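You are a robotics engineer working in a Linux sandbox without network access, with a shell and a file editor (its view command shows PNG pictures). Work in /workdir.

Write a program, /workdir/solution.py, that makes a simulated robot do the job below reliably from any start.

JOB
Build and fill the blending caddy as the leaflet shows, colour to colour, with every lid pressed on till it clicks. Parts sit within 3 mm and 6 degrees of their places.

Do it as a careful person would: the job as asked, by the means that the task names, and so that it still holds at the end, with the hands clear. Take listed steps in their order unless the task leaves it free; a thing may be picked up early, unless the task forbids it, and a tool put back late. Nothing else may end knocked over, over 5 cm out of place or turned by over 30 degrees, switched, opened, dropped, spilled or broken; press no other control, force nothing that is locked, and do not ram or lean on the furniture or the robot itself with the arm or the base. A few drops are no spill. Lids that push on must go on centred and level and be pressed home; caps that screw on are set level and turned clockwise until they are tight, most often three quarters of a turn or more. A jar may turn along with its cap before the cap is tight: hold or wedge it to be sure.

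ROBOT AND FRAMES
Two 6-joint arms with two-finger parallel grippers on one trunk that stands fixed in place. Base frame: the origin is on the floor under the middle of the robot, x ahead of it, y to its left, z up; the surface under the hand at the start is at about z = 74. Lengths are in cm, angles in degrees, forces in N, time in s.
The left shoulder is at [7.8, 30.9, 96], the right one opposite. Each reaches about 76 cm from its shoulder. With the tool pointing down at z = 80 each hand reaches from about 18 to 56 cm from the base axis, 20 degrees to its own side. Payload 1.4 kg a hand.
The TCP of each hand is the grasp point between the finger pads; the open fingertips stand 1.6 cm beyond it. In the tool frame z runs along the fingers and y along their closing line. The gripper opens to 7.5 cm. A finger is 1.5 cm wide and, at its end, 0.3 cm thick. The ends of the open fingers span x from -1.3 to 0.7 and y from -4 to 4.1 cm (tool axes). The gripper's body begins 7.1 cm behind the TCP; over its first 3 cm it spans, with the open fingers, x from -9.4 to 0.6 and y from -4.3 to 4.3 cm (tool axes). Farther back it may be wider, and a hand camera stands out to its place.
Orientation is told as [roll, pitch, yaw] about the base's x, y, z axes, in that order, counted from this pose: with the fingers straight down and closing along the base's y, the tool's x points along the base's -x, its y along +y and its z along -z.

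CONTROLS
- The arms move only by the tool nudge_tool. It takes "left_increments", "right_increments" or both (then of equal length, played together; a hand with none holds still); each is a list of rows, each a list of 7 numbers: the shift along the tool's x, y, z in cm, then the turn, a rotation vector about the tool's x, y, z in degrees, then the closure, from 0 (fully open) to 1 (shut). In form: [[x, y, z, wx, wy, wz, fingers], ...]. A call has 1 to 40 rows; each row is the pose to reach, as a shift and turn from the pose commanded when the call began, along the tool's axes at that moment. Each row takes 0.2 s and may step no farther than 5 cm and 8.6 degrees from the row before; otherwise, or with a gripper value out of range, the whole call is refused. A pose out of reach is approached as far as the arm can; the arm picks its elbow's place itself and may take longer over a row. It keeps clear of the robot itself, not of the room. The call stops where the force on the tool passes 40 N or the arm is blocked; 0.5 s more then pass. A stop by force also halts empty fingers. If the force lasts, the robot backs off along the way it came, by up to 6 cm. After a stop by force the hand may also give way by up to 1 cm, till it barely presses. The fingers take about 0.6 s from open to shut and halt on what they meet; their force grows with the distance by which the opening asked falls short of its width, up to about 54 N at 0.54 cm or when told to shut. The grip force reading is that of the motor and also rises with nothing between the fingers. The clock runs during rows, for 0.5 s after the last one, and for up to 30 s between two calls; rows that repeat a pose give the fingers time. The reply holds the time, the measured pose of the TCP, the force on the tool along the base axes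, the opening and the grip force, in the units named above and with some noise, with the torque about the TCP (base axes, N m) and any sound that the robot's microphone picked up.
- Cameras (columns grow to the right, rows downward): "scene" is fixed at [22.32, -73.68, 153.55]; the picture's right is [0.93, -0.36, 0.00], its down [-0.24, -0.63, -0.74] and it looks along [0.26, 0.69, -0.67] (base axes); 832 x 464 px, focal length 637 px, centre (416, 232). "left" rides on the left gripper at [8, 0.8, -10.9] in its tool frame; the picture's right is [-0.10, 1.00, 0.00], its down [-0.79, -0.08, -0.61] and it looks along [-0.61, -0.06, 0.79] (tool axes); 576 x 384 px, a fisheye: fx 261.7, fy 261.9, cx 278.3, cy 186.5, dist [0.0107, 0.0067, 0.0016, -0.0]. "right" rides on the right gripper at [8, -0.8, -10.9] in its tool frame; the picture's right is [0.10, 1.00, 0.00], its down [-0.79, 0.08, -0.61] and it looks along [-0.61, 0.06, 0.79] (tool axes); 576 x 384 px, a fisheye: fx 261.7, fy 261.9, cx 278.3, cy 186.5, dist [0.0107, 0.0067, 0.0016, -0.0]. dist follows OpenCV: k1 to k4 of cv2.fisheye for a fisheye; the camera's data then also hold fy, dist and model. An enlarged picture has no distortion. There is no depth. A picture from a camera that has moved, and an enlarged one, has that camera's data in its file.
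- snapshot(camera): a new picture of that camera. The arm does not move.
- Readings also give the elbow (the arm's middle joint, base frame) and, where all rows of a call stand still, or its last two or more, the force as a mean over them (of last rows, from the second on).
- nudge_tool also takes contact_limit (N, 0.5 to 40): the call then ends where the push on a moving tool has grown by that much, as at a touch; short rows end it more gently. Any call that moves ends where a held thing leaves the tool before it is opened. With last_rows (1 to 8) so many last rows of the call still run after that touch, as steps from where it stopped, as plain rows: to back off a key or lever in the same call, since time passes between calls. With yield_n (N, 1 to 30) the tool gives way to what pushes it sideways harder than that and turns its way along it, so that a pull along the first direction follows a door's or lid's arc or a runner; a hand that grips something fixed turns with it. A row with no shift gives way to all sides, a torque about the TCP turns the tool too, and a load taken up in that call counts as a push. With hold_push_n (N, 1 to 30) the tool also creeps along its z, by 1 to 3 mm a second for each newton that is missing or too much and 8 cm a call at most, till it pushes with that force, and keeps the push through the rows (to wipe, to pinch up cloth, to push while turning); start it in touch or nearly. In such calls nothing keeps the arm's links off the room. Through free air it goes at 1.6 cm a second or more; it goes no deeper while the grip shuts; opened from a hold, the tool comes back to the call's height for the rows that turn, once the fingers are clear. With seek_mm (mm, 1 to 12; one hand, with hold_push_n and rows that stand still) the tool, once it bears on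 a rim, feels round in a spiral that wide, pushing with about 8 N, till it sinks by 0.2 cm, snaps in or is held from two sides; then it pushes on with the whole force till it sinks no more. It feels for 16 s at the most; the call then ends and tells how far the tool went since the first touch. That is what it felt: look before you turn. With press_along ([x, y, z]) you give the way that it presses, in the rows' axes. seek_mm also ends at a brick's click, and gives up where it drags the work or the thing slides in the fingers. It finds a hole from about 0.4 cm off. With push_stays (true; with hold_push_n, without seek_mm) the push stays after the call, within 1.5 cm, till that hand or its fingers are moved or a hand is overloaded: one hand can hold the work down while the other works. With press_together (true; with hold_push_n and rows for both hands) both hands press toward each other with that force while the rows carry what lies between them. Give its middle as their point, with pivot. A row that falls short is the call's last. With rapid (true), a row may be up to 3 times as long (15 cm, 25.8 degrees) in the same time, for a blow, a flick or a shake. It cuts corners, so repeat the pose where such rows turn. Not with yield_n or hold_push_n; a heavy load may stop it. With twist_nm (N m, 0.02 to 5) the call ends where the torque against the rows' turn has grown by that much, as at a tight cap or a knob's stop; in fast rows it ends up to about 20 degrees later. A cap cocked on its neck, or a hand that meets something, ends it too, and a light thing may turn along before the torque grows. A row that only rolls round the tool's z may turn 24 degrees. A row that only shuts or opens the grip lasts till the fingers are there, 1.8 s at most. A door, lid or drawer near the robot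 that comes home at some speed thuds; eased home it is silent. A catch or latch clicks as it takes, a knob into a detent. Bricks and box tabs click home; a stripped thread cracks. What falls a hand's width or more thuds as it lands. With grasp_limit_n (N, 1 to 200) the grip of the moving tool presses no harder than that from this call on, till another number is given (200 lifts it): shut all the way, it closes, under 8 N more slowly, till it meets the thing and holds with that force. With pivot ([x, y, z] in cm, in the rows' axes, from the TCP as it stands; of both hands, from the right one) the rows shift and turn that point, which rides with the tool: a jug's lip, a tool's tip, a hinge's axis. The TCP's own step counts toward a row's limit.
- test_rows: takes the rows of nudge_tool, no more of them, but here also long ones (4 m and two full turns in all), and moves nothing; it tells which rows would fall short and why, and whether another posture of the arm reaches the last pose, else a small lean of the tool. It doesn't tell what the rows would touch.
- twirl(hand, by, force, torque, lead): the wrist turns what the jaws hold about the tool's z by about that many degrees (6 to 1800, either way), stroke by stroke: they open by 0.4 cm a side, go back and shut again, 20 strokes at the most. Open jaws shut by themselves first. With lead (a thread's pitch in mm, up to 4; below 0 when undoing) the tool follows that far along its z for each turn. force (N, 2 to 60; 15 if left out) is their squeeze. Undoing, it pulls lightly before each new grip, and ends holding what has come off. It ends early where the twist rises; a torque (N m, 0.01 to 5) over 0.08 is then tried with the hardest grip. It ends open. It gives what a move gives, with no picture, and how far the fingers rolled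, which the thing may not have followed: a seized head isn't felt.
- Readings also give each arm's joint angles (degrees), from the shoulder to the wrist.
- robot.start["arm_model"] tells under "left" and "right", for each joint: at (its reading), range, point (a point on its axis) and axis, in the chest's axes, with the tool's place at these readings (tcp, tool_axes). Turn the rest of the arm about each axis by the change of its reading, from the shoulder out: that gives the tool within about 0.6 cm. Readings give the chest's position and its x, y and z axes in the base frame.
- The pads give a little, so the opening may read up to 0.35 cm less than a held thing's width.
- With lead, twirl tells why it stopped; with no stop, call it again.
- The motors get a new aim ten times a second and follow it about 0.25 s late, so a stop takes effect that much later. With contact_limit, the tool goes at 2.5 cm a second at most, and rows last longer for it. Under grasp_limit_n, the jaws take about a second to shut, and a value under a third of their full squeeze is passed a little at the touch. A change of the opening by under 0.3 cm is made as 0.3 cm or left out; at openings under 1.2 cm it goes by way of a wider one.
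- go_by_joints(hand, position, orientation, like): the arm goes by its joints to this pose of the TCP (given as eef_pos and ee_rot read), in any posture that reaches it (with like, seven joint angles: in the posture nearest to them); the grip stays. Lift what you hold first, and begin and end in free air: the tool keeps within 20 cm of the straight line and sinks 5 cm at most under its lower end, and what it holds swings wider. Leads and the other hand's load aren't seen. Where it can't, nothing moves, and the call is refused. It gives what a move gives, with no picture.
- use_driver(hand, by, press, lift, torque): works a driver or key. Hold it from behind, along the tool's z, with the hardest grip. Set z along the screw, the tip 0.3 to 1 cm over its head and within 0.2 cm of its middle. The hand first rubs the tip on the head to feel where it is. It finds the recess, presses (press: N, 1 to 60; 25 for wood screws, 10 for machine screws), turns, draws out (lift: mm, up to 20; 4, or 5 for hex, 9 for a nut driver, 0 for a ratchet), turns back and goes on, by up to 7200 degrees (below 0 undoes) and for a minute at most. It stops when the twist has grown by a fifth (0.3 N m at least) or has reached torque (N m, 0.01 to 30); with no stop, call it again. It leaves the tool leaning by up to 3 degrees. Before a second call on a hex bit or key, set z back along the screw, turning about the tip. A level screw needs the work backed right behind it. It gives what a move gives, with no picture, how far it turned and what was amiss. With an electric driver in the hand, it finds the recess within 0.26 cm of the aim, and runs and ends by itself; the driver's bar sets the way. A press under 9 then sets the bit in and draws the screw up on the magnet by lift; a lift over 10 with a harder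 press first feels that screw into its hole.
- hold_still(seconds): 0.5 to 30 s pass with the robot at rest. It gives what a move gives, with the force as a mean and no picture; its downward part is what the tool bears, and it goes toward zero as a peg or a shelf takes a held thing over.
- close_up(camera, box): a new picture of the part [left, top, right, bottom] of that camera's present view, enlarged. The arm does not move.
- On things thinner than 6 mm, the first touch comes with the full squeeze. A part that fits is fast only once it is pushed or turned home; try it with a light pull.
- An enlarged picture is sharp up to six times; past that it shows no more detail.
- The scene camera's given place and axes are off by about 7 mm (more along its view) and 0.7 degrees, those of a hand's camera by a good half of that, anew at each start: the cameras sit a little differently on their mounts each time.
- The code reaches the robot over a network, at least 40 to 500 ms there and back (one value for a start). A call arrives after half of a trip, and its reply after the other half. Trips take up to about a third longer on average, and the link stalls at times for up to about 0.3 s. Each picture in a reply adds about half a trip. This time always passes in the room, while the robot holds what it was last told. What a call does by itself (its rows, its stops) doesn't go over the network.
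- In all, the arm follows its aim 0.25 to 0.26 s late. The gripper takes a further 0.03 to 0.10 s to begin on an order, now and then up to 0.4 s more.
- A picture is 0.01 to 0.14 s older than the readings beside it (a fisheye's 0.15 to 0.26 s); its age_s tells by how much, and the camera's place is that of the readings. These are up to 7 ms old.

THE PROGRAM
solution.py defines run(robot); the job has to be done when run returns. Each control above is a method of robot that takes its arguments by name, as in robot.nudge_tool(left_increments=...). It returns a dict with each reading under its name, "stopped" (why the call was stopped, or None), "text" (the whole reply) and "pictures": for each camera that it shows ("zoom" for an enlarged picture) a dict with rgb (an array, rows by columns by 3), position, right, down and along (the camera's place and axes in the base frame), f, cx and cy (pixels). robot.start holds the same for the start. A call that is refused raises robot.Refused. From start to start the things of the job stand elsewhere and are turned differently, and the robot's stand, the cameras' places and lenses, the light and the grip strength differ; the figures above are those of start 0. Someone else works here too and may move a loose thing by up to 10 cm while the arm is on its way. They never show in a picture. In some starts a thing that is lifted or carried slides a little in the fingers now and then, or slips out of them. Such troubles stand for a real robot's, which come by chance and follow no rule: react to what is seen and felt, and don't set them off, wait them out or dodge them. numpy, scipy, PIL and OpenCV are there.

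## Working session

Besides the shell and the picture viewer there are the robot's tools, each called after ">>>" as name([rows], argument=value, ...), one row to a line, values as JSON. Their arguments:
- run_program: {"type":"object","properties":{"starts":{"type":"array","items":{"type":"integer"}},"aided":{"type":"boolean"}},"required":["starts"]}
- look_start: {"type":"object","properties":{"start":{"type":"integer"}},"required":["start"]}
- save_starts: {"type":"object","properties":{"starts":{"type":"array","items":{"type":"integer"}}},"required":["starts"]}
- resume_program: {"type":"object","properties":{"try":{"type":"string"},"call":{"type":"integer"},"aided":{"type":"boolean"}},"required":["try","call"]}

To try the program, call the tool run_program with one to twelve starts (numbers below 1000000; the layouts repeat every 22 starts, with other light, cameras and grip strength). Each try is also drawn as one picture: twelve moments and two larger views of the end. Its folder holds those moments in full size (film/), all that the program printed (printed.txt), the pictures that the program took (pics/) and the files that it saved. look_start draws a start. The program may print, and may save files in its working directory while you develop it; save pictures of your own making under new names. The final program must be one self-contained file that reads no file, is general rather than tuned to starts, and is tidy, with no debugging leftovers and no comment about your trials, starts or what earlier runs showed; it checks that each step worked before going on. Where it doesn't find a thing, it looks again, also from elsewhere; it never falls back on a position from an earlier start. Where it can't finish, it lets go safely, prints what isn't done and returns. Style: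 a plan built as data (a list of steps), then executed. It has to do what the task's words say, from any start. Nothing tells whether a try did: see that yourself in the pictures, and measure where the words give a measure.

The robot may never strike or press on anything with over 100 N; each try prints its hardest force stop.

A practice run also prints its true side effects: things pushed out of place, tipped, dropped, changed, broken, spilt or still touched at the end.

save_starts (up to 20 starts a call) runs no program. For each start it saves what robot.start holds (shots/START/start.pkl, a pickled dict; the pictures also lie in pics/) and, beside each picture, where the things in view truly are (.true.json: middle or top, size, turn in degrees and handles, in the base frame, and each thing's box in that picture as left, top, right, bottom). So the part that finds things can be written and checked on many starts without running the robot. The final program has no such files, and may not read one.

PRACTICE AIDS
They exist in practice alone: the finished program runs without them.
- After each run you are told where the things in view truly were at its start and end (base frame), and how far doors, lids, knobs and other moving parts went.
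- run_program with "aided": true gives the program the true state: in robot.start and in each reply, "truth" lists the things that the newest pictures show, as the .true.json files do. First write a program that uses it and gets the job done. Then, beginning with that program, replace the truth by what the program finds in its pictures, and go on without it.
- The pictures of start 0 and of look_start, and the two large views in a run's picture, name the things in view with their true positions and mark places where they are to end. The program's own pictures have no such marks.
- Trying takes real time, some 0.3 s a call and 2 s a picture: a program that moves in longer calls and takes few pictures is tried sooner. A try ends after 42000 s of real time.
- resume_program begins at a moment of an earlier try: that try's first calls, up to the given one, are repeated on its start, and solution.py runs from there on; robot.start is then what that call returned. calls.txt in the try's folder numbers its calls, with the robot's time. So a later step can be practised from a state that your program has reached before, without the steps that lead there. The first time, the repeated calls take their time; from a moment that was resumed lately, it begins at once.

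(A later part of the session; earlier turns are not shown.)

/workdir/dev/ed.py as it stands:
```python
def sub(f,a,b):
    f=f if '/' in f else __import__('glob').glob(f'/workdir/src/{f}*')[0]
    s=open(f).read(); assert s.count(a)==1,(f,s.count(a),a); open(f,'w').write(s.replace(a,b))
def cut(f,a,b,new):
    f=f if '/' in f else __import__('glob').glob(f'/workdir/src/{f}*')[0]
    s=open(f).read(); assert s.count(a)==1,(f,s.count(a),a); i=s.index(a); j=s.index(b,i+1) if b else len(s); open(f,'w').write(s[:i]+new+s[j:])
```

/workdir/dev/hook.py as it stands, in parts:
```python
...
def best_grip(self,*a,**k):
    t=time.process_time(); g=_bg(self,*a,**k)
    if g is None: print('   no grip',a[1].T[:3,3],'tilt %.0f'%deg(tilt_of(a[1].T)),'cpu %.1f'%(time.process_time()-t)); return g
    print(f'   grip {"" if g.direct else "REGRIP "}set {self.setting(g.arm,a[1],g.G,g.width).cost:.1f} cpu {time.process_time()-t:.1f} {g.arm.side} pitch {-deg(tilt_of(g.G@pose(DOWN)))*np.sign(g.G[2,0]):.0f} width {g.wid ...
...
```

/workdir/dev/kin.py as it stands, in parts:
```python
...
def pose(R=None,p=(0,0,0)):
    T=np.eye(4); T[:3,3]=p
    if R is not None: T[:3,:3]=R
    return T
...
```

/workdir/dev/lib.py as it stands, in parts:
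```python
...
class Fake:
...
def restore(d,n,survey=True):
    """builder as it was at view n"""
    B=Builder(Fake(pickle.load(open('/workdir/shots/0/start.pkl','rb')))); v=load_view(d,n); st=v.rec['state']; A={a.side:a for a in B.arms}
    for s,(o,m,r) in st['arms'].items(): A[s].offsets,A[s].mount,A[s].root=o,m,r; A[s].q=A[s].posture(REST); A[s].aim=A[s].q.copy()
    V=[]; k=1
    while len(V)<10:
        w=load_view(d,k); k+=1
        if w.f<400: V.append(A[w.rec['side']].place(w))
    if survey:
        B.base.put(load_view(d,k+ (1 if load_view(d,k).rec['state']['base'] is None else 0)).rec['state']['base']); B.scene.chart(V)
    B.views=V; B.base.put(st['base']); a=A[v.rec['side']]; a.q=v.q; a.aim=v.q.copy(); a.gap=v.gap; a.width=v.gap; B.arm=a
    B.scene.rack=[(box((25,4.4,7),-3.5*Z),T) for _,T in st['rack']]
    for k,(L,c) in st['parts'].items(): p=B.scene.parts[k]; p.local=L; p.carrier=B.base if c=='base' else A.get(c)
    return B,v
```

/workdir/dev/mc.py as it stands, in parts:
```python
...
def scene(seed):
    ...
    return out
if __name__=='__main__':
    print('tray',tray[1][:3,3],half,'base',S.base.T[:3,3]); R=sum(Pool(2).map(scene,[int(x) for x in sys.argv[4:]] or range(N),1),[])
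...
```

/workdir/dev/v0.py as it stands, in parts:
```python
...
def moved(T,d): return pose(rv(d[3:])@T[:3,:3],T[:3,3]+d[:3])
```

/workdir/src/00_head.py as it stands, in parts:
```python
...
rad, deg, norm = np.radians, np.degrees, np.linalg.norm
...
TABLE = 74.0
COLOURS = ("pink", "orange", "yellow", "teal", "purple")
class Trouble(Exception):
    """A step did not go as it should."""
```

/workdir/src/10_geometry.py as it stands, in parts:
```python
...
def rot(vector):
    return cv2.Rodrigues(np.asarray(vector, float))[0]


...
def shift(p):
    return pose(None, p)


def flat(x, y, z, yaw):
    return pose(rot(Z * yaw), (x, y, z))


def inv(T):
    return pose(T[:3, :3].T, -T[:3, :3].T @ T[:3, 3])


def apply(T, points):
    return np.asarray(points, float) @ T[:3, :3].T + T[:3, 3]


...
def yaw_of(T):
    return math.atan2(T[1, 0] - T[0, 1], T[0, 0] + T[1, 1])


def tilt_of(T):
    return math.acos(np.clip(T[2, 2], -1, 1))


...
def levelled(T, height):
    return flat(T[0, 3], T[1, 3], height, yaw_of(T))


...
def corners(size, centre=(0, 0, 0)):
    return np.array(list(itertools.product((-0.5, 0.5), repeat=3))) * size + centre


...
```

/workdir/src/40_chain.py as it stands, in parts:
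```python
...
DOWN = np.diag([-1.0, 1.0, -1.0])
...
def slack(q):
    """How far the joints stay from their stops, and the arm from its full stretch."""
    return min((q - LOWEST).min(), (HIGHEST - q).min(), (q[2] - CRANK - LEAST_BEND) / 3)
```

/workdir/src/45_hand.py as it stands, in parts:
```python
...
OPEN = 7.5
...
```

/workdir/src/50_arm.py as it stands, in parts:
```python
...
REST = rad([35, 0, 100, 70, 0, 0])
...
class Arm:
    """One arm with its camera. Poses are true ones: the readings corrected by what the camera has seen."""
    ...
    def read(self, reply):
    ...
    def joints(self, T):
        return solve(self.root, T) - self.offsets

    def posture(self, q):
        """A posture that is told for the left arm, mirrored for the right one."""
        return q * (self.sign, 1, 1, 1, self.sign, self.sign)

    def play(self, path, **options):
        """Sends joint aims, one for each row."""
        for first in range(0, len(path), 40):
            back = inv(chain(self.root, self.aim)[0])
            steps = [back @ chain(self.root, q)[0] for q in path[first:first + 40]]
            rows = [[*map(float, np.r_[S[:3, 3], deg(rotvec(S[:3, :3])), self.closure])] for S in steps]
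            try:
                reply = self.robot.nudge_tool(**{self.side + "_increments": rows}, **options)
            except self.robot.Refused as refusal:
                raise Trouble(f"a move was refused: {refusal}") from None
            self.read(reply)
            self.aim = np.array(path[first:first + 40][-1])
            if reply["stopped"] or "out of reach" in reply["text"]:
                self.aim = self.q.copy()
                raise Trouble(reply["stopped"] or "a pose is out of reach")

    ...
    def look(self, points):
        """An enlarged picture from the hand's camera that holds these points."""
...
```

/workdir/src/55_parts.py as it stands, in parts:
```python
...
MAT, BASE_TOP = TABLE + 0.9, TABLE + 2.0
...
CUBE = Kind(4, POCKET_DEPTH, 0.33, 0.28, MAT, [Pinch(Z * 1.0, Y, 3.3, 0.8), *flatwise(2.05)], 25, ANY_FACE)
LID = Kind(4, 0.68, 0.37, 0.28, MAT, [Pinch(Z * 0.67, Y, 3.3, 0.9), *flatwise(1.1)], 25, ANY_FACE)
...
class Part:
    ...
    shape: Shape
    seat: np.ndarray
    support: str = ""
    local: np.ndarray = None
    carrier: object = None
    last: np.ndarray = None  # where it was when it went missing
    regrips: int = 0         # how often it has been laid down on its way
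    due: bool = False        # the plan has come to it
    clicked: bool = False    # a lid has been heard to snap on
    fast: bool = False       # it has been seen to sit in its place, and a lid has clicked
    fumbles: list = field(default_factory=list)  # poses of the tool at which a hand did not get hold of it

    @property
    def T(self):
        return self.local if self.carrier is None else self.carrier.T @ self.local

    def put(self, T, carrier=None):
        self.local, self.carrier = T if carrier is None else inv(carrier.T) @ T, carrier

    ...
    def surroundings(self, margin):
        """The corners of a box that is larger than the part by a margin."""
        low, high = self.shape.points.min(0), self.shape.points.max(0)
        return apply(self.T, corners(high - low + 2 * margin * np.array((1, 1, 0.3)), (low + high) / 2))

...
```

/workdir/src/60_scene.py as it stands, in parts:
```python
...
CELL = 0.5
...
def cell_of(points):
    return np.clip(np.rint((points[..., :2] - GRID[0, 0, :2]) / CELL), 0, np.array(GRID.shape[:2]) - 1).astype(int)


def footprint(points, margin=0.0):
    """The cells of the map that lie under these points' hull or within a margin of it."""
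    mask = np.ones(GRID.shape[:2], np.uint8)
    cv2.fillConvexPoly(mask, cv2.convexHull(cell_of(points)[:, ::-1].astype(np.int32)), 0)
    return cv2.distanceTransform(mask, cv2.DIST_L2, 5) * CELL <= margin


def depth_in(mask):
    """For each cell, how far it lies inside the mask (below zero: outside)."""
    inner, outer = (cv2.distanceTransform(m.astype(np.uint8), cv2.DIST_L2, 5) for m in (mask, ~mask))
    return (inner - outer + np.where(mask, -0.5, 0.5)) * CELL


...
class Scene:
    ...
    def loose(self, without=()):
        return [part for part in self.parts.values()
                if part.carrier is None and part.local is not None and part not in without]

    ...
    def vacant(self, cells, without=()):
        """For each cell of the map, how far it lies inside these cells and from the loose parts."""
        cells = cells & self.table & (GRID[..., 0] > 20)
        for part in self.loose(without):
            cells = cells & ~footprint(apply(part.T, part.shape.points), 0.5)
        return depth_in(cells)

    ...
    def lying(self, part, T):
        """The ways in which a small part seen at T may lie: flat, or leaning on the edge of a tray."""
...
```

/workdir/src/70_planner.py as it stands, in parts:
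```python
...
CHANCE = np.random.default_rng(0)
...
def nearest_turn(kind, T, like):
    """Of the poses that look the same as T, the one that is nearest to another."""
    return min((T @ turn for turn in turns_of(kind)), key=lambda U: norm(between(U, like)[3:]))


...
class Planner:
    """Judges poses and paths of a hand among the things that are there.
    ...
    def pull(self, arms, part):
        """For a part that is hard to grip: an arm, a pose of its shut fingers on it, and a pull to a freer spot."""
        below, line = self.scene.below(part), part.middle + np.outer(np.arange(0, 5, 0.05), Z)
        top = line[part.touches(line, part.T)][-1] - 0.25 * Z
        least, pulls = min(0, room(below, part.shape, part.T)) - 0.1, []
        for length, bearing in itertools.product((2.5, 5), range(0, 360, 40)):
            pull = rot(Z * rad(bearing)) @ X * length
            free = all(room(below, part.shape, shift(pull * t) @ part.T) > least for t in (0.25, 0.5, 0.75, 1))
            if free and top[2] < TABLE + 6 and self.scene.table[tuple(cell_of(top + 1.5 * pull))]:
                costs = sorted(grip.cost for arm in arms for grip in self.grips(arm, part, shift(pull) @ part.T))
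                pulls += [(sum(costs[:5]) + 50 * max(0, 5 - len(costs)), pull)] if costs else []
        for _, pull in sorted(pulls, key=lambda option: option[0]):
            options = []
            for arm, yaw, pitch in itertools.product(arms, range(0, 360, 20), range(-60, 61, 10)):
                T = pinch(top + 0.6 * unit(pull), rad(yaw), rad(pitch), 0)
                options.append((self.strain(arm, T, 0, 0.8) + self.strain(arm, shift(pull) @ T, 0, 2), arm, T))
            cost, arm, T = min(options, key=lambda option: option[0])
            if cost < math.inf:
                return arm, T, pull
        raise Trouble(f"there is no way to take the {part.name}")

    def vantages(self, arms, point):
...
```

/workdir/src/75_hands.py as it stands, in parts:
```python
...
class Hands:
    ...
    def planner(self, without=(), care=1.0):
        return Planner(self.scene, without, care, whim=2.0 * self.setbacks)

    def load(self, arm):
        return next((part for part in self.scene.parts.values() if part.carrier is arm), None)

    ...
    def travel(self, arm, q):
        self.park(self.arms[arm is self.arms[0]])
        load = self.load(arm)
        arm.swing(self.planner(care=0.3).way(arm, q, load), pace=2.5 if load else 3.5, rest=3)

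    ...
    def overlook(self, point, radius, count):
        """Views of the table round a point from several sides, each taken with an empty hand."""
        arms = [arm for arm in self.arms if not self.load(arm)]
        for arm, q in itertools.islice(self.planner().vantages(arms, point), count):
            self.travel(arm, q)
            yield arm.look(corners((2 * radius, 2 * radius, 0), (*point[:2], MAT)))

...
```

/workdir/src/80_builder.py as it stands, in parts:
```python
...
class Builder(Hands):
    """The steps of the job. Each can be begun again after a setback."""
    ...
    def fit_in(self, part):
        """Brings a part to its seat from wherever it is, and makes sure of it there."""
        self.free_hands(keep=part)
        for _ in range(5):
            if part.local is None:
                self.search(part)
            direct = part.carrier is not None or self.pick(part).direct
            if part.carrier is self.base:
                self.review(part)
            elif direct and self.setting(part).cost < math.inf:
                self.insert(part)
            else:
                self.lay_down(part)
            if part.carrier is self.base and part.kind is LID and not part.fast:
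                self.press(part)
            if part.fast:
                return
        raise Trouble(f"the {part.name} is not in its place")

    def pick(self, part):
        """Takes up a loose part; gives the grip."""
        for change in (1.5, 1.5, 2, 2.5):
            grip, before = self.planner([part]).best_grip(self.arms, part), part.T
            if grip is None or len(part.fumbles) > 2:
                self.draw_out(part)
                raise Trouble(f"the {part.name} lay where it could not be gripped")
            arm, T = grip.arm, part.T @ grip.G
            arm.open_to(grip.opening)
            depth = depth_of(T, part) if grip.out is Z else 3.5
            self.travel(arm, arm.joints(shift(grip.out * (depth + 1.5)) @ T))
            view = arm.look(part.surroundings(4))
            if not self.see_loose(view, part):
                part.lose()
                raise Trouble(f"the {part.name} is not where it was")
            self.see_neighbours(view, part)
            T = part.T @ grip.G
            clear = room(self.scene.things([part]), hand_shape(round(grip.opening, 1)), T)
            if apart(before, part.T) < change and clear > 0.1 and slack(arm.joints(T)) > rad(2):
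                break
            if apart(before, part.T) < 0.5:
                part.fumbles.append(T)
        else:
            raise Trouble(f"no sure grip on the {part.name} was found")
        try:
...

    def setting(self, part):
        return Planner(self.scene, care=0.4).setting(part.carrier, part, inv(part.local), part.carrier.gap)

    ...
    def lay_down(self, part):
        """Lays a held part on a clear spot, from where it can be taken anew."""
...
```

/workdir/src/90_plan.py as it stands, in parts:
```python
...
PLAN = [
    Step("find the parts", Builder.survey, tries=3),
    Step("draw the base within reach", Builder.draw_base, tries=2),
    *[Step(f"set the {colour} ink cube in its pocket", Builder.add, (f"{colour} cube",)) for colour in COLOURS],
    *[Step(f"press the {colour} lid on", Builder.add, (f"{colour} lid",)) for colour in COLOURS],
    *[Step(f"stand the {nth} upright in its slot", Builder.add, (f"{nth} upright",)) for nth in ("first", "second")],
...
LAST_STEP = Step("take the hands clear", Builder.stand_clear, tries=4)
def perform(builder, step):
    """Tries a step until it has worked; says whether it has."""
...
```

```bash
cd /workdir/dev && python - <<'EOF'
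from ed import *
sub('55','''    clicked: bool = False    # a lid has been heard to snap on
''','''    cramped: bool = False    # no hand has room to grip it or to slide it away
    clicked: bool = False    # a lid has been heard to snap on
''')
sub('60','''            cells = cells & ~footprint(apply(part.T, part.shape.points), 0.5)
''','''            cells = cells & ~footprint(apply(part.T, part.shape.points), 12 if part.cramped else 0.5)
''')
sub('70','''        raise Trouble(f"there is no way to take the {part.name}")
''','''        part.cramped = True
        raise Trouble(f"there is no way to take the {part.name}")
''')
sub('80','''                self.search(part)
            direct =''','''                self.search(part)
            if part.cramped:
                self.make_room(part)
            direct =''')
sub('80','''            self.travel(arm, arm.joints(shift(grip.out * (depth + 1.5)) @ T))
            view = arm.look(part.surroundings(4))
''','''            try:
                self.travel(arm, arm.joints(shift(grip.out * (depth + 1.5)) @ T))
            except Trouble:
                part.fumbles.append(T)
                raise
            view = arm.look(part.surroundings(4))
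''')
sub('80','''    def setting(self, part):
        return Planner(''','''    def make_room(self, part):
        """Lays aside the cube or lid that is nearest to a cramped part and can be gripped."""
        distances = {other: norm(other.middle - part.middle) for other in self.scene.loose([part])}
        try:
            for other in sorted(distances, key=distances.get):
                near = other.kind in (CUBE, LID) and distances[other] < 15
                if near and self.planner([other]).best_grip(self.arms, other):
                    self.pick(other)
                    self.lay_down(other)
                    break
        finally:
            part.cramped = False

    def setting(self, part):
        return Planner(''')
EOF
cat > mc2.py <<'EOF'
"""whole job, ideal arm and eyes, random layouts"""
from lib import *
from multiprocessing import Pool
import traceback,builtins
B0,v0=restore('059_start107',13); S0=B0.scene; ST=pickle.load(open('/workdir/shots/0/start.pkl','rb'))
LT=max(S0.trays,key=lambda t:t[1][1,3]); RT=min(S0.trays,key=lambda t:t[1][1,3]); half=LT[0].points[:,:2].max(0)
small=[f'{c} {k}' for k in('cube','lid') for c in COLOURS]
class W: pass
def play(self,path,**o):
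    for q in path:
        if slack(q)<-rad(1): self.aim=self.q.copy(); raise Trouble('a pose is out of reach')
        self.q=np.array(q); self.aim=self.q.copy()
    self.force=np.array([0,0,-4.5])
def open_to(self,gap): self.closure=float(np.clip(1-gap/OPEN,0,1)); self.gap=OPEN*(1-self.closure)
def grip(self,width,squeeze): self.closure=1.0; self.gap=width
Arm.play,Arm.open_to,Arm.grip=play,open_to,grip; Arm.look=lambda s,p:None; Arm.enlarge=lambda s,b:None
def lower(arm,T,entry,force):
    arm.play([arm.joints(T)]); arm.heard+='snap'*int(arm.gap<0.3); return 0
Builder.lower=staticmethod(lower)
def noisy(T,k=1): return moved(T,W.rng.normal(size=6)*(0.04,0.04,0.04,0.006,0.006,0.006)*k)
def see_loose(self,view,part): part.put(nearest_turn(part.kind,noisy(W.truth[part.name]),part.T)); return True
Builder.see_loose=see_loose; Builder.see_neighbours=lambda *a:None; Builder.see_held=lambda *a:True; Builder.see_caddy=lambda *a,**k:None; Builder.shows_seated=lambda *a:True
def inspect(self,arm,part):
    part.local=levelled(part.local,part.seat[2,3]); part.fast=part.kind is not LID or part.clicked; return True
Builder.inspect=inspect
def search(self,part):
    next(self.overlook(part.last,14,3),0); part.put(noisy(W.truth[part.name],4))
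Builder.search=search
def search_base(self): self.base.last=None
Builder.search_base=search_base; Builder.survey=lambda s:None
_lg=Builder.let_go
def let_go(part,T,carrier=None):
    W.truth[part.name]=T; W.log+=['lay '+part.name]*(carrier is None); _lg(part,T,carrier)
Builder.let_go=staticmethod(let_go)
_pull=Planner.pull
def pull(self,*a): r=_pull(self,*a); W.pull=r[2]; return r
Planner.pull=pull
_do=Builder.draw_out
def draw_out(self,part):
    W.pull=None; _do(self,part)
    if W.pull is not None:
        T=W.truth[part.name]; W.log.append('pull '+part.name); W.truth[part.name]=settle(self.scene,part,T[:2,3]+W.pull[:2],yaw_of(T)) if part.name in small else shift(W.pull)@T
Builder.draw_out=draw_out
def settle(S,part,xy,yaw):
    T=flat(*xy,MAT,yaw); loc=apply(inv(W.left),T[:3,3])[:2]; out=norm(loc-np.clip(loc,-half,half))
    if (half-np.abs(loc)).min()>0.1: return T
    if out>2.1: return levelled(T,TABLE)
    L=S.lying(part,T); return L[1] if len(L)>1 else T
def make(seed):
    global CHANCE
    rng=W.rng=np.random.default_rng(seed); CHANCE=np.random.default_rng(0); W.log=[]; W.truth={}
    B=Builder(Fake(ST)); S=B.scene
    for a in B.arms: a.q=a.posture(REST); a.aim=a.q.copy()
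    dx,dy=int(rng.choice(DX)),int(rng.integers(-20,25)); D=shift((dx*CELL,dy*CELL,0))
    W.left=D@LT[1]; rail=S0.parts['rail'].T[:3,3]
    E=D@shift(rail+(rng.uniform(-1,1),rng.uniform(-5,3),0))@pose(rot(Z*rad(rng.uniform(-9,13))))@shift(-rail)
    S.trays=[(LT[0],W.left),(RT[0],E@RT[1])]; S.leaflet=[(s,D@T) for s,T in S0.leaflet]; S.rack=[(s,E@T) for s,T in S0.rack]
    S.table=np.roll(np.roll(S0.table,dy,1),dx,0); S.table[:dx]=False; S.bare=S.table.copy(); S.mats=np.zeros_like(S.table)
    for s,T in S.trays: S.mats|=depth_in(footprint(apply(T,s.points)))>1.3
    for s,T in S.trays+S.leaflet+S.rack: S.bare&=~footprint(apply(T,s.points))
    free=depth_in(S.bare)
    for k in range(3000):
        yaw=rad(rng.uniform(-180,180)) if k%30==0 else yaw
        T=D@flat(42+rng.uniform(-5,4),1.5+rng.uniform(-5,5),BASE_TOP,yaw)
        if free[tuple(cell_of(apply(T,corners((25.2,13,0),(0,0,0)))).T)].min()>0.3 and free[footprint(apply(T,S.base.shape.points))].min()>0: break
    S.base.put(T); B.heading=yaw_of(T); W.base0=T; pts=[]; fp=footprint(apply(T,S.base.shape.points),3)
    for n,p in S.parts.items():
        if n in small:
            while True:
                xy=W.left[:2,3]+rng.uniform(-1,1,2)*(16.5,14.5)
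                if all(norm(xy-o)>5.2 for o in pts) and xy[0]>21 and not fp[tuple(cell_of(np.r_[xy,0]))]: break
            pts.append(xy); W.truth[n]=settle(S,p,xy,rng.uniform(0,6.28))
        else: W.truth[n]=levelled(E@S0.parts[n].T,p.kind.foot)
        p.put(noisy(W.truth[n],4))
    return B
def job(seed):
    global print
    B=make(seed); t=time.process_time(); left=list(PLAN); print=lambda m:W.log.append(m.split(': ',1)[1][:60]); T0=dict(W.truth)
    try:
        while left and perform(B,left[0]): left.pop(0)
        if not perform(B,LAST_STEP): left.append(LAST_STEP)
    except Exception: W.log.append('CRASH '+traceback.format_exc()[-600:])
    print=builtins.print
    where=left and left[0].arguments and T0[left[0].arguments[0]][:2,3].round(1).tolist()
    r=(seed,left[0].words if left else 'done',where,'base %s %.0f -> %s %.0f'%(W.base0[:2,3].round(),deg(yaw_of(W.base0)),B.base.T[:2,3].round(),deg(yaw_of(B.base.T))),W.log,round(time.process_time()-t))
    open(OUT,'a').write(json.dumps(r)+'\n'); return r
DX=[0,0,10,10,20,20,22]; OUT='mc2.out'
if __name__=='__main__':
    OUT=sys.argv[1]; seeds=eval(sys.argv[2]); open(OUT,'w')
    Pool(2).map(job,list(seeds),1)
EOF
cat > mcs.py <<'EOF'
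import json,sys,re
from collections import Counter
R=[json.loads(l) for l in open(sys.argv[1])]
print(len(R),'scenes;',sum(r[1]=='done' for r in R),'done; cpu',sum(r[5] for r in R)//len(R))
print(Counter(re.sub('pink|orange|yellow|teal|purple|first|second','X',m) for r in R if r[1]=='done' for m in set(r[4])).most_common(14))
for r in sorted(R):
    if r[1]!='done': print(r[:4],Counter(r[4]).most_common(5))
EOF
time OMP_NUM_THREADS=1 timeout 500 python mc2.py mc2.out "range(12)"; python mcs.py mc2.out
```

```text
12 scenes; 0 done; cpu 0
[]
[0, 'find the parts', [], 'base [51.  1.] 113 -> [51.  1.] 113'] [('CRASH             ~~~~~~~^^^^^^^^^^^\n  File "/workdir/src/90_plan.py", line 30, in perform\n    step.action(builder, *step.arguments)\n    ~~~~~~~~~~~^^^^^^^^^^^^^^^^^^^^^^^^^^\n  File "/workdir/src/75_hands.py", line 109, in survey\n    views = self.sweep()\n  File "/workdir/src/75_hands.py", line 62, in sweep\n    self.find_fingers(arm)\n    ~~~~~~~~~~~~~~~~~^^^^^\n  File "/workdir/src/75_hands.py", line 70, in find_fingers\n    view.T, view.eye, view.covers = view.held_at, view.held_at[:3, 3], []\n                                    ^^^^^^^^^^^^\nAttributeError: \'NoneType\' object has no attribute \'held_at\'\n', 1)]
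[1, 'find the parts', [], 'base [46.  3.] -68 -> [46.  3.] -68'] [('CRASH             ~~~~~~~^^^^^^^^^^^\n  File "/workdir/src/90_plan.py", line 30, in perform\n    step.action(builder, *step.arguments)\n    ~~~~~~~~~~~^^^^^^^^^^^^^^^^^^^^^^^^^^\n  File "/workdir/src/75_hands.py", line 109, in survey\n    views = self.sweep()\n  File "/workdir/src/75_hands.py", line 62, in sweep\n    self.find_fingers(arm)\n    ~~~~~~~~~~~~~~~~~^^^^^\n  File "/workdir/src/75_hands.py", line 70, in find_fingers\n    view.T, view.eye, view.covers = view.held_at, view.held_at[:3, 3], []\n                                    ^^^^^^^^^^^^\nAttributeError: \'NoneType\' object has no attribute \'held_at\'\n', 1)]
[2, 'find the parts', [], 'base [47. -5.] 36 -> [47. -5.] 36'] [('CRASH             ~~~~~~~^^^^^^^^^^^\n  File "/workdir/src/90_plan.py", line 30, in perform\n    step.action(builder, *step.arguments)\n    ~~~~~~~~~~~^^^^^^^^^^^^^^^^^^^^^^^^^^\n  File "/workdir/src/75_hands.py", line 109, in survey\n    views = self.sweep()\n  File "/workdir/src/75_hands.py", line 62, in sweep\n    self.find_fingers(arm)\n    ~~~~~~~~~~~~~~~~~^^^^^\n  File "/workdir/src/75_hands.py", line 70, in find_fingers\n    view.T, view.eye, view.covers = view.held_at, view.held_at[:3, 3], []\n                                    ^^^^^^^^^^^^\nAttributeError: \'NoneType\' object has no attribute \'held_at\'\n', 1)]
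[3, 'find the parts', [], 'base [48. -8.] -146 -> [48. -8.] -146'] [('CRASH             ~~~~~~~^^^^^^^^^^^\n  File "/workdir/src/90_plan.py", line 30, in perform\n    step.action(builder, *step.arguments)\n    ~~~~~~~~~~~^^^^^^^^^^^^^^^^^^^^^^^^^^\n  File "/workdir/src/75_hands.py", line 109, in survey\n    views = self.sweep()\n  File "/workdir/src/75_hands.py", line 62, in sweep\n    self.find_fingers(arm)\n    ~~~~~~~~~~~~~~~~~^^^^^\n  File "/workdir/src/75_hands.py", line 70, in find_fingers\n    view.T, view.eye, view.covers = view.held_at, view.held_at[:3, 3], []\n                                    ^^^^^^^^^^^^\nAttributeError: \'NoneType\' object has no attribute \'held_at\'\n', 1)]
[4, 'find the parts', [], 'base [48. 12.] 39 -> [48. 12.] 39'] [('CRASH             ~~~~~~~^^^^^^^^^^^\n  File "/workdir/src/90_plan.py", line 30, in perform\n    step.action(builder, *step.arguments)\n    ~~~~~~~~~~~^^^^^^^^^^^^^^^^^^^^^^^^^^\n  File "/workdir/src/75_hands.py", line 109, in survey\n    views = self.sweep()\n  File "/workdir/src/75_hands.py", line 62, in sweep\n    self.find_fingers(arm)\n    ~~~~~~~~~~~~~~~~~^^^^^\n  File "/workdir/src/75_hands.py", line 70, in find_fingers\n    view.T, view.eye, view.covers = view.held_at, view.held_at[:3, 3], []\n                                    ^^^^^^^^^^^^\nAttributeError: \'NoneType\' object has no attribute \'held_at\'\n', 1)]
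[5, 'find the parts', [], 'base [47.  5.] -161 -> [47.  5.] -161'] [('CRASH             ~~~~~~~^^^^^^^^^^^\n  File "/workdir/src/90_plan.py", line 30, in perform\n    step.action(builder, *step.arguments)\n    ~~~~~~~~~~~^^^^^^^^^^^^^^^^^^^^^^^^^^\n  File "/workdir/src/75_hands.py", line 109, in survey\n    views = self.sweep()\n  File "/workdir/src/75_hands.py", line 62, in sweep\n    self.find_fingers(arm)\n    ~~~~~~~~~~~~~~~~~^^^^^\n  File "/workdir/src/75_hands.py", line 70, in find_fingers\n    view.T, view.eye, view.covers = view.held_at, view.held_at[:3, 3], []\n                                    ^^^^^^^^^^^^\nAttributeError: \'NoneType\' object has no attribute \'held_at\'\n', 1)]
[6, 'find the parts', [], 'base [45.  5.] 175 -> [45.  5.] 175'] [('CRASH             ~~~~~~~^^^^^^^^^^^\n  File "/workdir/src/90_plan.py", line 30, in perform\n    step.action(builder, *step.arguments)\n    ~~~~~~~~~~~^^^^^^^^^^^^^^^^^^^^^^^^^^\n  File "/workdir/src/75_hands.py", line 109, in survey\n    views = self.sweep()\n  File "/workdir/src/75_hands.py", line 62, in sweep\n    self.find_fingers(arm)\n    ~~~~~~~~~~~~~~~~~^^^^^\n  File "/workdir/src/75_hands.py", line 70, in find_fingers\n    view.T, view.eye, view.covers = view.held_at, view.held_at[:3, 3], []\n                                    ^^^^^^^^^^^^\nAttributeError: \'NoneType\' object has no attribute \'held_at\'\n', 1)]
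[7, 'find the parts', [], 'base [52.  4.] -72 -> [52.  4.] -72'] [('CRASH             ~~~~~~~^^^^^^^^^^^\n  File "/workdir/src/90_plan.py", line 30, in perform\n    step.action(builder, *step.arguments)\n    ~~~~~~~~~~~^^^^^^^^^^^^^^^^^^^^^^^^^^\n  File "/workdir/src/75_hands.py", line 109, in survey\n    views = self.sweep()\n  File "/workdir/src/75_hands.py", line 62, in sweep\n    self.find_fingers(arm)\n    ~~~~~~~~~~~~~~~~~^^^^^\n  File "/workdir/src/75_hands.py", line 70, in find_fingers\n    view.T, view.eye, view.covers = view.held_at, view.held_at[:3, 3], []\n                                    ^^^^^^^^^^^^\nAttributeError: \'NoneType\' object has no attribute \'held_at\'\n', 1)]
[8, 'find the parts', [], 'base [49. -5.] 133 -> [49. -5.] 133'] [('CRASH             ~~~~~~~^^^^^^^^^^^\n  File "/workdir/src/90_plan.py", line 30, in perform\n    step.action(builder, *step.arguments)\n    ~~~~~~~~~~~^^^^^^^^^^^^^^^^^^^^^^^^^^\n  File "/workdir/src/75_hands.py", line 109, in survey\n    views = self.sweep()\n  File "/workdir/src/75_hands.py", line 62, in sweep\n    self.find_fingers(arm)\n    ~~~~~~~~~~~~~~~~~^^^^^\n  File "/workdir/src/75_hands.py", line 70, in find_fingers\n    view.T, view.eye, view.covers = view.held_at, view.held_at[:3, 3], []\n                                    ^^^^^^^^^^^^\nAttributeError: \'NoneType\' object has no attribute \'held_at\'\n', 1)]
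[9, 'find the parts', [], 'base [46. 11.] 78 -> [46. 11.] 78'] [('CRASH             ~~~~~~~^^^^^^^^^^^\n  File "/workdir/src/90_plan.py", line 30, in perform\n    step.action(builder, *step.arguments)\n    ~~~~~~~~~~~^^^^^^^^^^^^^^^^^^^^^^^^^^\n  File "/workdir/src/75_hands.py", line 109, in survey\n    views = self.sweep()\n  File "/workdir/src/75_hands.py", line 62, in sweep\n    self.find_fingers(arm)\n    ~~~~~~~~~~~~~~~~~^^^^^\n  File "/workdir/src/75_hands.py", line 70, in find_fingers\n    view.T, view.eye, view.covers = view.held_at, view.held_at[:3, 3], []\n                                    ^^^^^^^^^^^^\nAttributeError: \'NoneType\' object has no attribute \'held_at\'\n', 1)]
[10, 'find the parts', [], 'base [48. 15.] 5 -> [48. 15.] 5'] [('CRASH             ~~~~~~~^^^^^^^^^^^\n  File "/workdir/src/90_plan.py", line 30, in perform\n    step.action(builder, *step.arguments)\n    ~~~~~~~~~~~^^^^^^^^^^^^^^^^^^^^^^^^^^\n  File "/workdir/src/75_hands.py", line 109, in survey\n    views = self.sweep()\n  File "/workdir/src/75_hands.py", line 62, in sweep\n    self.find_fingers(arm)\n    ~~~~~~~~~~~~~~~~~^^^^^\n  File "/workdir/src/75_hands.py", line 70, in find_fingers\n    view.T, view.eye, view.covers = view.held_at, view.held_at[:3, 3], []\n                                    ^^^^^^^^^^^^\nAttributeError: \'NoneType\' object has no attribute \'held_at\'\n', 1)]
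[11, 'find the parts', [], 'base [ 39. -10.] -127 -> [ 39. -10.] -127'] [('CRASH             ~~~~~~~^^^^^^^^^^^\n  File "/workdir/src/90_plan.py", line 30, in perform\n    step.action(builder, *step.arguments)\n    ~~~~~~~~~~~^^^^^^^^^^^^^^^^^^^^^^^^^^\n  File "/workdir/src/75_hands.py", line 109, in survey\n    views = self.sweep()\n  File "/workdir/src/75_hands.py", line 62, in sweep\n    self.find_fingers(arm)\n    ~~~~~~~~~~~~~~~~~^^^^^\n  File "/workdir/src/75_hands.py", line 70, in find_fingers\n    view.T, view.eye, view.covers = view.held_at, view.held_at[:3, 3], []\n                                    ^^^^^^^^^^^^\nAttributeError: \'NoneType\' object has no attribute \'held_at\'\n', 1)]
real	0m2.466s
user	0m3.043s
sys	0m0.133s
```

```bash
cd /workdir/dev && sed -i 's/left=list(PLAN); print/left=list(PLAN[1:]); print/' mc2.py && sed -i "s/print(r\[:4\],Counter(r\[4\]).most_common(5))/print(str((r[:4],Counter(r[4]).most_common(4)))[:520])/" mcs.py && time OMP_NUM_THREADS=1 timeout 500 python mc2.py mc2.out "range(12)"; python mcs.py mc2.out | head -8
```

```text
9 scenes; 9 done; cpu 96
[('lay X lid', 1)]
real	8m20.013s
user	0m1.403s
sys	0m0.103s
```

```bash
cd /workdir/dev && pkill -f mc2.py; (OMP_NUM_THREADS=1 nohup python mc2.py mc2b.out "range(12,152)" > mc2b.log 2>&1 &) ; sleep 570; python mcs.py mc2b.out | head
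```

```text
10 scenes; 10 done; cpu 97
[('lay X lid', 1)]
```

```bash
cd /workdir/dev && while [ $(wc -l < mc2b.out) -lt 70 ]; do sleep 20; done; python mcs.py mc2b.out | head -20
```

```text
Still running in the background as job /tmp/bash_jobs.1000/c40aee8ee5f8 (pid 9374).
```

```bash
cd /workdir/dev && python mcs.py mc2b.out | head -20
```

```text
45 scenes; 44 done; cpu 104
[('lay X lid', 3), ('lay X cube', 1), ('pull X cube', 1), ('pull X lid', 1)]
([48, 'set the yellow ink cube in its pocket', [23.7, 27.0], 'base [38. -0.] 55 -> [32. -1.] 75'], [('lay yellow cube', 5)])
```

```bash
cd /workdir/dev && cat mc2b.log | cut -c1-150 | head -40; python - <<'EOF'
s=open('/workdir/dev/mc2.py').read()
s=s.replace("    global print\n","").replace("print=lambda m:","lib.print=lambda m:").replace("    print=builtins.print\n","").replace("    global CHANCE\n","").replace("CHANCE=np.random","lib.CHANCE=np.random").replace("import traceback,builtins","import traceback,builtins,lib")
open('/workdir/dev/mc2.py','w').write(s)
EOF
cat > mc3.py <<'EOF'
import mc2
from mc2 import *
_bg=Planner.best_grip
def best_grip(self,*a):
    g=_bg(self,*a); p=a[1]
    W.log.append(f'grip {p.name} at {p.T[:3,3].round(1)} tilt {deg(tilt_of(p.T)):.0f}: '+('none' if g is None else f'{g.arm.side} lean {deg(tilt_of(p.T@g.G@pose(DOWN))):.0f} cost {g.cost:.1f} direct {g.direct}')); return g
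Planner.best_grip=best_grip
class L(list):
    def append(s,m): print(m,flush=True); list.append(s,m)
_mk=mc2.make
def make(seed): B=_mk(seed); W.log=L(); return B
mc2.make=make; mc2.OUT='/dev/null'
r=job(int(sys.argv[1])); print(r[:4])
EOF
OMP_NUM_THREADS=1 timeout 500 python mc3.py 48 | cut -c1-150 | head -60
```

```text
grip pink cube at [33.8 18.8 75.1] tilt 1: left lean 5 cost 0.5 direct True
grip orange cube at [42.5 27.  74.9] tilt 3: left lean 2 cost 0.7 direct True
grip yellow cube at [23.9 27.  74.7] tilt 19: left lean 35 cost 4.3 direct False
grip yellow cube at [46.4 -2.6 75.6] tilt 90: right lean 0 cost 1.2 direct False
grip yellow cube at [46.6 -2.4 75.6] tilt 90: right lean 35 cost 5.4 direct False
grip yellow cube at [46.  -2.  73.9] tilt 0: right lean 10 cost 1.0 direct True
grip teal cube at [41.4 21.9 75.1] tilt 0: left lean 0 cost 0.5 direct True
grip purple cube at [53.  30.7 74. ] tilt 0: left lean 5 cost 0.8 direct True
grip pink lid at [44.6 14.4 74.6] tilt 18: left lean 8 cost 1.3 direct True
grip orange lid at [36.4 31.4 74.9] tilt 1: left lean 5 cost 0.9 direct True
grip yellow lid at [32.2 27.1 75.2] tilt 0: left lean 0 cost 0.5 direct True
grip teal lid at [49.1 26.5 74.9] tilt 4: left lean 4 cost 1.0 direct True
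grip purple lid at [49.3 20.6 75.3] tilt 1: left lean 5 cost 0.6 direct True
grip first upright at [ 36.6 -37.1  75. ] tilt 1: right lean 1 cost 0.4 direct True
grip second upright at [ 38.3 -25.1  74.9] tilt 3: right lean 6 cost 0.4 direct True
grip rail at [ 29.2 -30.2  75.7] tilt 0: right lean 0 cost 0.7 direct True
grip pink blender at [ 45.6 -36.8  76.2] tilt 2: right lean 5 cost 1.0 direct True
grip orange blender at [ 47.  -22.6  76.5] tilt 2: right lean 5 cost 0.8 direct True
grip yellow blender at [ 45.1 -41.6  76.2] tilt 2: right lean 5 cost 1.1 direct True
grip teal blender at [ 46.6 -27.5  76.1] tilt 2: right lean 5 cost 1.3 direct True
grip purple blender at [ 46.5 -32.1  76.3] tilt 2: right lean 10 cost 1.0 direct True
(48, 'done', [], 'base [38. -0.] 55 -> [32. -1.] 75')
```

```bash
cd /workdir/dev && kill -- -$(cat /tmp/bash_jobs.1000/c40aee8ee5f8/pid); pkill -INT -f "mc2.py mc2b"; sleep 2; pkill -f "mc2.py mc2b"; python mcs.py mc2b.out | head -5; cut -c1-150 mc2b.log | grep -v "^ \|Traceback\|Keyboard\|^Process" | uniq -c | head -30
sed -i 's/^def make(seed): B=_mk(seed); W.log=L(); return B/def make(seed):\n    B=_mk(seed); W.log=L(); mc2.lib.CHANCE=np.random.default_rng(int(sys.argv[2])); return B\nif len(sys.argv)>3: PLAN[int(sys.argv[3]):]=[]/' mc3.py
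for k in 1 2 3 4 5 6; do echo $k; done | OMP_NUM_THREADS=1 timeout 540 xargs -P2 -I{} sh -c 'python mc3.py 48 {} 5 > o48_{}.txt'; wc -l o48_*; tail -qn1 o48_*
```

```text
48 scenes; 47 done; cpu 105
[('lay X lid', 3), ('lay X cube', 1), ('pull X cube', 1), ('pull X lid', 1)]
([48, 'set the yellow ink cube in its pocket', [23.7, 27.0], 'base [38. -0.] 55 -> [32. -1.] 75'], [('lay yellow cube', 5)])
   8 o48_1.txt
   7 o48_2.txt
   6 o48_3.txt
  12 o48_4.txt
  11 o48_5.txt
  19 o48_6.txt
  63 total
(48, 'done', [], 'base [38. -0.] 55 -> [32. -1.] 75')
(48, 'done', [], 'base [38. -0.] 55 -> [32. -1.] 75')
(48, 'done', [], 'base [38. -0.] 55 -> [32. -1.] 75')
(48, 'done', [], 'base [38. -0.] 55 -> [32. -1.] 75')
(48, 'done', [], 'base [38. -0.] 55 -> [32. -1.] 75')
(48, 'done', [], 'base [38. -0.] 55 -> [32. -1.] 75')
```

```bash
cd /workdir && md5sum solution.py bak/solution_056.py && wc -l solution.py src/* && ls runs | tail -5 && cat dev/final.sh && diff -r src bak/src_056
```

```text
c4f893b44f31454db7147ddbbc890d5d  solution.py
c4f893b44f31454db7147ddbbc890d5d  bak/solution_056.py
  2160 solution.py
    28 src/00_head.py
   134 src/10_geometry.py
   140 src/20_shapes.py
   246 src/30_vision.py
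    47 src/40_chain.py
    47 src/45_hand.py
   146 src/50_arm.py
   186 src/55_parts.py
   284 src/60_scene.py
   282 src/70_planner.py
   252 src/75_hands.py
   347 src/80_builder.py
    44 src/90_plan.py
  4343 total
058_start129
059_start107
059_start129
059_start19
059_start41
#!/bin/bash
cd /workdir; cat src/*.py > solution.py; python -c "import ast;ast.parse(open('solution.py').read())"; md5sum solution.py; wc -l solution.py
diff -r src/55_parts.py bak/src_056/55_parts.py
129d128
<     cramped: bool = False    # no hand has room to grip it or to slide it away
diff -r src/60_scene.py bak/src_056/60_scene.py
139c139
<             cells = cells & ~footprint(apply(part.T, part.shape.points), 12 if part.cramped else 0.5)
---
>             cells = cells & ~footprint(apply(part.T, part.shape.points), 0.5)
diff -r src/70_planner.py bak/src_056/70_planner.py
197d196
<         part.cramped = True
diff -r src/80_builder.py bak/src_056/80_builder.py
84,85d83
<             if part.cramped:
<                 self.make_room(part)
109,113c107
<             try:
<                 self.travel(arm, arm.joints(shift(grip.out * (depth + 1.5)) @ T))
<             except Trouble:
<                 part.fumbles.append(T)
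<                 raise
---
>             self.travel(arm, arm.joints(shift(grip.out * (depth + 1.5)) @ T))
123,124d116
<             if apart(before, part.T) < 0.5:
<                 part.fumbles.append(T)
126c118
<             raise Trouble(f"no sure grip on the {part.name} was found")
---
>             raise Trouble(f"the {part.name} seems to lie differently at each look")
157,169d148
< 
<     def make_room(self, part):
<         """Lays aside the cube or lid that is nearest to a cramped part and can be gripped."""
<         distances = {other: norm(other.middle - part.middle) for other in self.scene.loose([part])}
<         try:
<             for other in sorted(distances, key=distances.get):
<                 near = other.kind in (CUBE, LID) and distances[other] < 15
<                 if near and self.planner([other]).best_grip(self.arms, other):
<                     self.pick(other)
<                     self.lay_down(other)
<                     break
<         finally:
<             part.cramped = False
```

```bash
cd /workdir && ls dev | head -100; tail -60 dev/o48_6.txt
```

```text
a.txt
a1.py
arm0.py
arm1.py
b.txt
b1.py
b2.py
b3.py
c1.pkl
c1.py
c2.py
c3.py
c9.py
cal5.pkl
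d1.py
d2.py
drops.py
e1.py
e2.py
e3.py
e30.py
e31.py
e32.py
e33.py
e34.py
e35.py
e4.py
e5.py
e6.py
e7.py
ed.py
edit1.py
edit2.py
edit3.py
edit4.py
ends.py
exp1.py
exp2.py
exp3.py
exp4.py
exp5.py
f1.py
f2.py
f3.py
f4.py
f5.py
f6.py
final.sh
g1.py
g2.py
g3.py
g4.py
g5.py
g6.py
h1.py
h2.py
hook.py
k1.py
k2.py
k3.py
k4.py
kin.py
knock.py
knocks.py
l1.py
l2.py
lay.py
layouts.pkl
leaf.py
leaflet.png
lean.py
lib.py
lint.py
mc.pkl
mc.py
mc2.out
mc2.py
mc2b.log
mc2b.out
mc3.py
mcs.py
mine_020_start1.pkl
mine_020_start6.pkl
mk.sh
mont.py
mont0.png
mont1.png
mont2.png
mont3.png
o48_1.txt
o48_2.txt
o48_3.txt
o48_4.txt
o48_5.txt
o48_6.txt
p1.py
path.pkl
pecks.py
pics.py
probe.py
grip pink cube at [33.8 18.8 75.1] tilt 1: left lean 5 cost 0.5 direct True
grip orange cube at [42.5 27.  74.9] tilt 3: left lean 2 cost 0.7 direct True
grip yellow cube at [23.9 27.  74.7] tilt 19: left lean 35 cost 4.3 direct False
grip yellow cube at [46.7 -6.  75.6] tilt 90: right lean 15 cost 0.9 direct False
grip yellow cube at [42.4 -5.4 75.6] tilt 90: right lean 5 cost 0.6 direct False
grip yellow cube at [46.4 -2.6 75.6] tilt 90: right lean 0 cost 1.2 direct False
grip yellow cube at [ 42.7 -14.   75.6] tilt 90: right lean 0 cost 0.5 direct False
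the yellow cube is not in its place.
grip yellow cube at [ 42.7 -14.   75.6] tilt 90: right lean 5 cost 0.5 direct False
grip yellow cube at [ 46.6 -10.4  75.6] tilt 90: right lean 10 cost 1.1 direct False
grip yellow cube at [ 42.6 -10.4  75.6] tilt 90: right lean 10 cost 1.0 direct False
grip yellow cube at [42.7 -6.  75.6] tilt 90: left lean 25 cost 1.8 direct False
grip yellow cube at [42.6 -6.4 75.6] tilt 90: right lean 10 cost 1.3 direct False
the yellow cube is not in its place.
grip yellow cube at [ 46.6 -10.4  75.6] tilt 90: right lean 0 cost 1.7 direct False
grip yellow cube at [ 42.4 -10.6  75.6] tilt 90: right lean 5 cost 1.1 direct False
grip yellow cube at [46.4 -6.6 75.6] tilt 90: right lean 35 cost 6.6 direct False
grip yellow cube at [50.  -2.  73.9] tilt 0: right lean 20 cost 2.2 direct True
(48, 'done', [], 'base [38. -0.] 55 -> [32. -1.] 75')
```

```bash
cd /workdir && grep -rIl -i -E "you have until|deadline|03 January|UTC" --include=*.txt --include=*.md --include=*.json --include=*.log . 2>/dev/null | head; ls -la --time-style=full-iso runs/059_start41 | head -20; ls -la --time-style=full-iso solution.py dev/o48_6.txt; ls
```

```text
total 4864
drwxr-xr-x   4 agent agent    4096 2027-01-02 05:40:46.418671227 +0000 .
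drwxr-xr-x 201 agent agent    4096 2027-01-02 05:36:40.562660857 +0000 ..
-rw-r--r--   1 agent agent    2346 1970-01-01 00:00:00.000000000 +0000 calls.txt
drwxr-xr-x   2 agent agent    4096 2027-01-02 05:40:46.402671226 +0000 film
-rw-r--r--   1 agent agent 1401253 1970-01-01 00:00:00.000000000 +0000 film.png
-rw-r--r--   1 agent agent    2834 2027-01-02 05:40:34.480511431 +0000 log.txt
drwxr-xr-x   2 agent agent    4096 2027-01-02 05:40:31.707659608 +0000 pics
-rw-r--r--   1 agent agent     229 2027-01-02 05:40:34.480511431 +0000 printed.txt
-rw-r--r--   1 agent agent  113618 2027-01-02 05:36:39.979784144 +0000 solution.py
-rw-r--r--   1 agent agent  118361 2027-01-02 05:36:45.824476524 +0000 v001.pkl
-rw-r--r--   1 agent agent  114415 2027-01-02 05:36:48.306282699 +0000 v002.pkl
-rw-r--r--   1 agent agent  115937 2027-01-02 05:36:50.732997525 +0000 v003.pkl
-rw-r--r--   1 agent agent  114001 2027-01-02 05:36:51.264252155 +0000 v004.pkl
-rw-r--r--   1 agent agent  119398 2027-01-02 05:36:53.797907107 +0000 v005.pkl
-rw-r--r--   1 agent agent  110662 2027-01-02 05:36:56.289220459 +0000 v006.pkl
-rw-r--r--   1 agent agent  103849 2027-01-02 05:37:00.696213951 +0000 v007.pkl
-rw-r--r--   1 agent agent   98565 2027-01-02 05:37:03.236860878 +0000 v008.pkl
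-rw-r--r--   1 agent agent  120216 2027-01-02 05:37:05.526514676 +0000 v009.pkl
-rw-r--r--   1 agent agent  120417 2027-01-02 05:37:06.102615628 +0000 v010.pkl
-rw-r--r-- 1 agent agent   1438 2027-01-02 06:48:12.190841871 +0000 dev/o48_6.txt
-rw-r--r-- 1 agent agent 104861 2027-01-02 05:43:13.838159643 +0000 solution.py
bak
dev
pics
runs
shots
solution.py
src
start0
```

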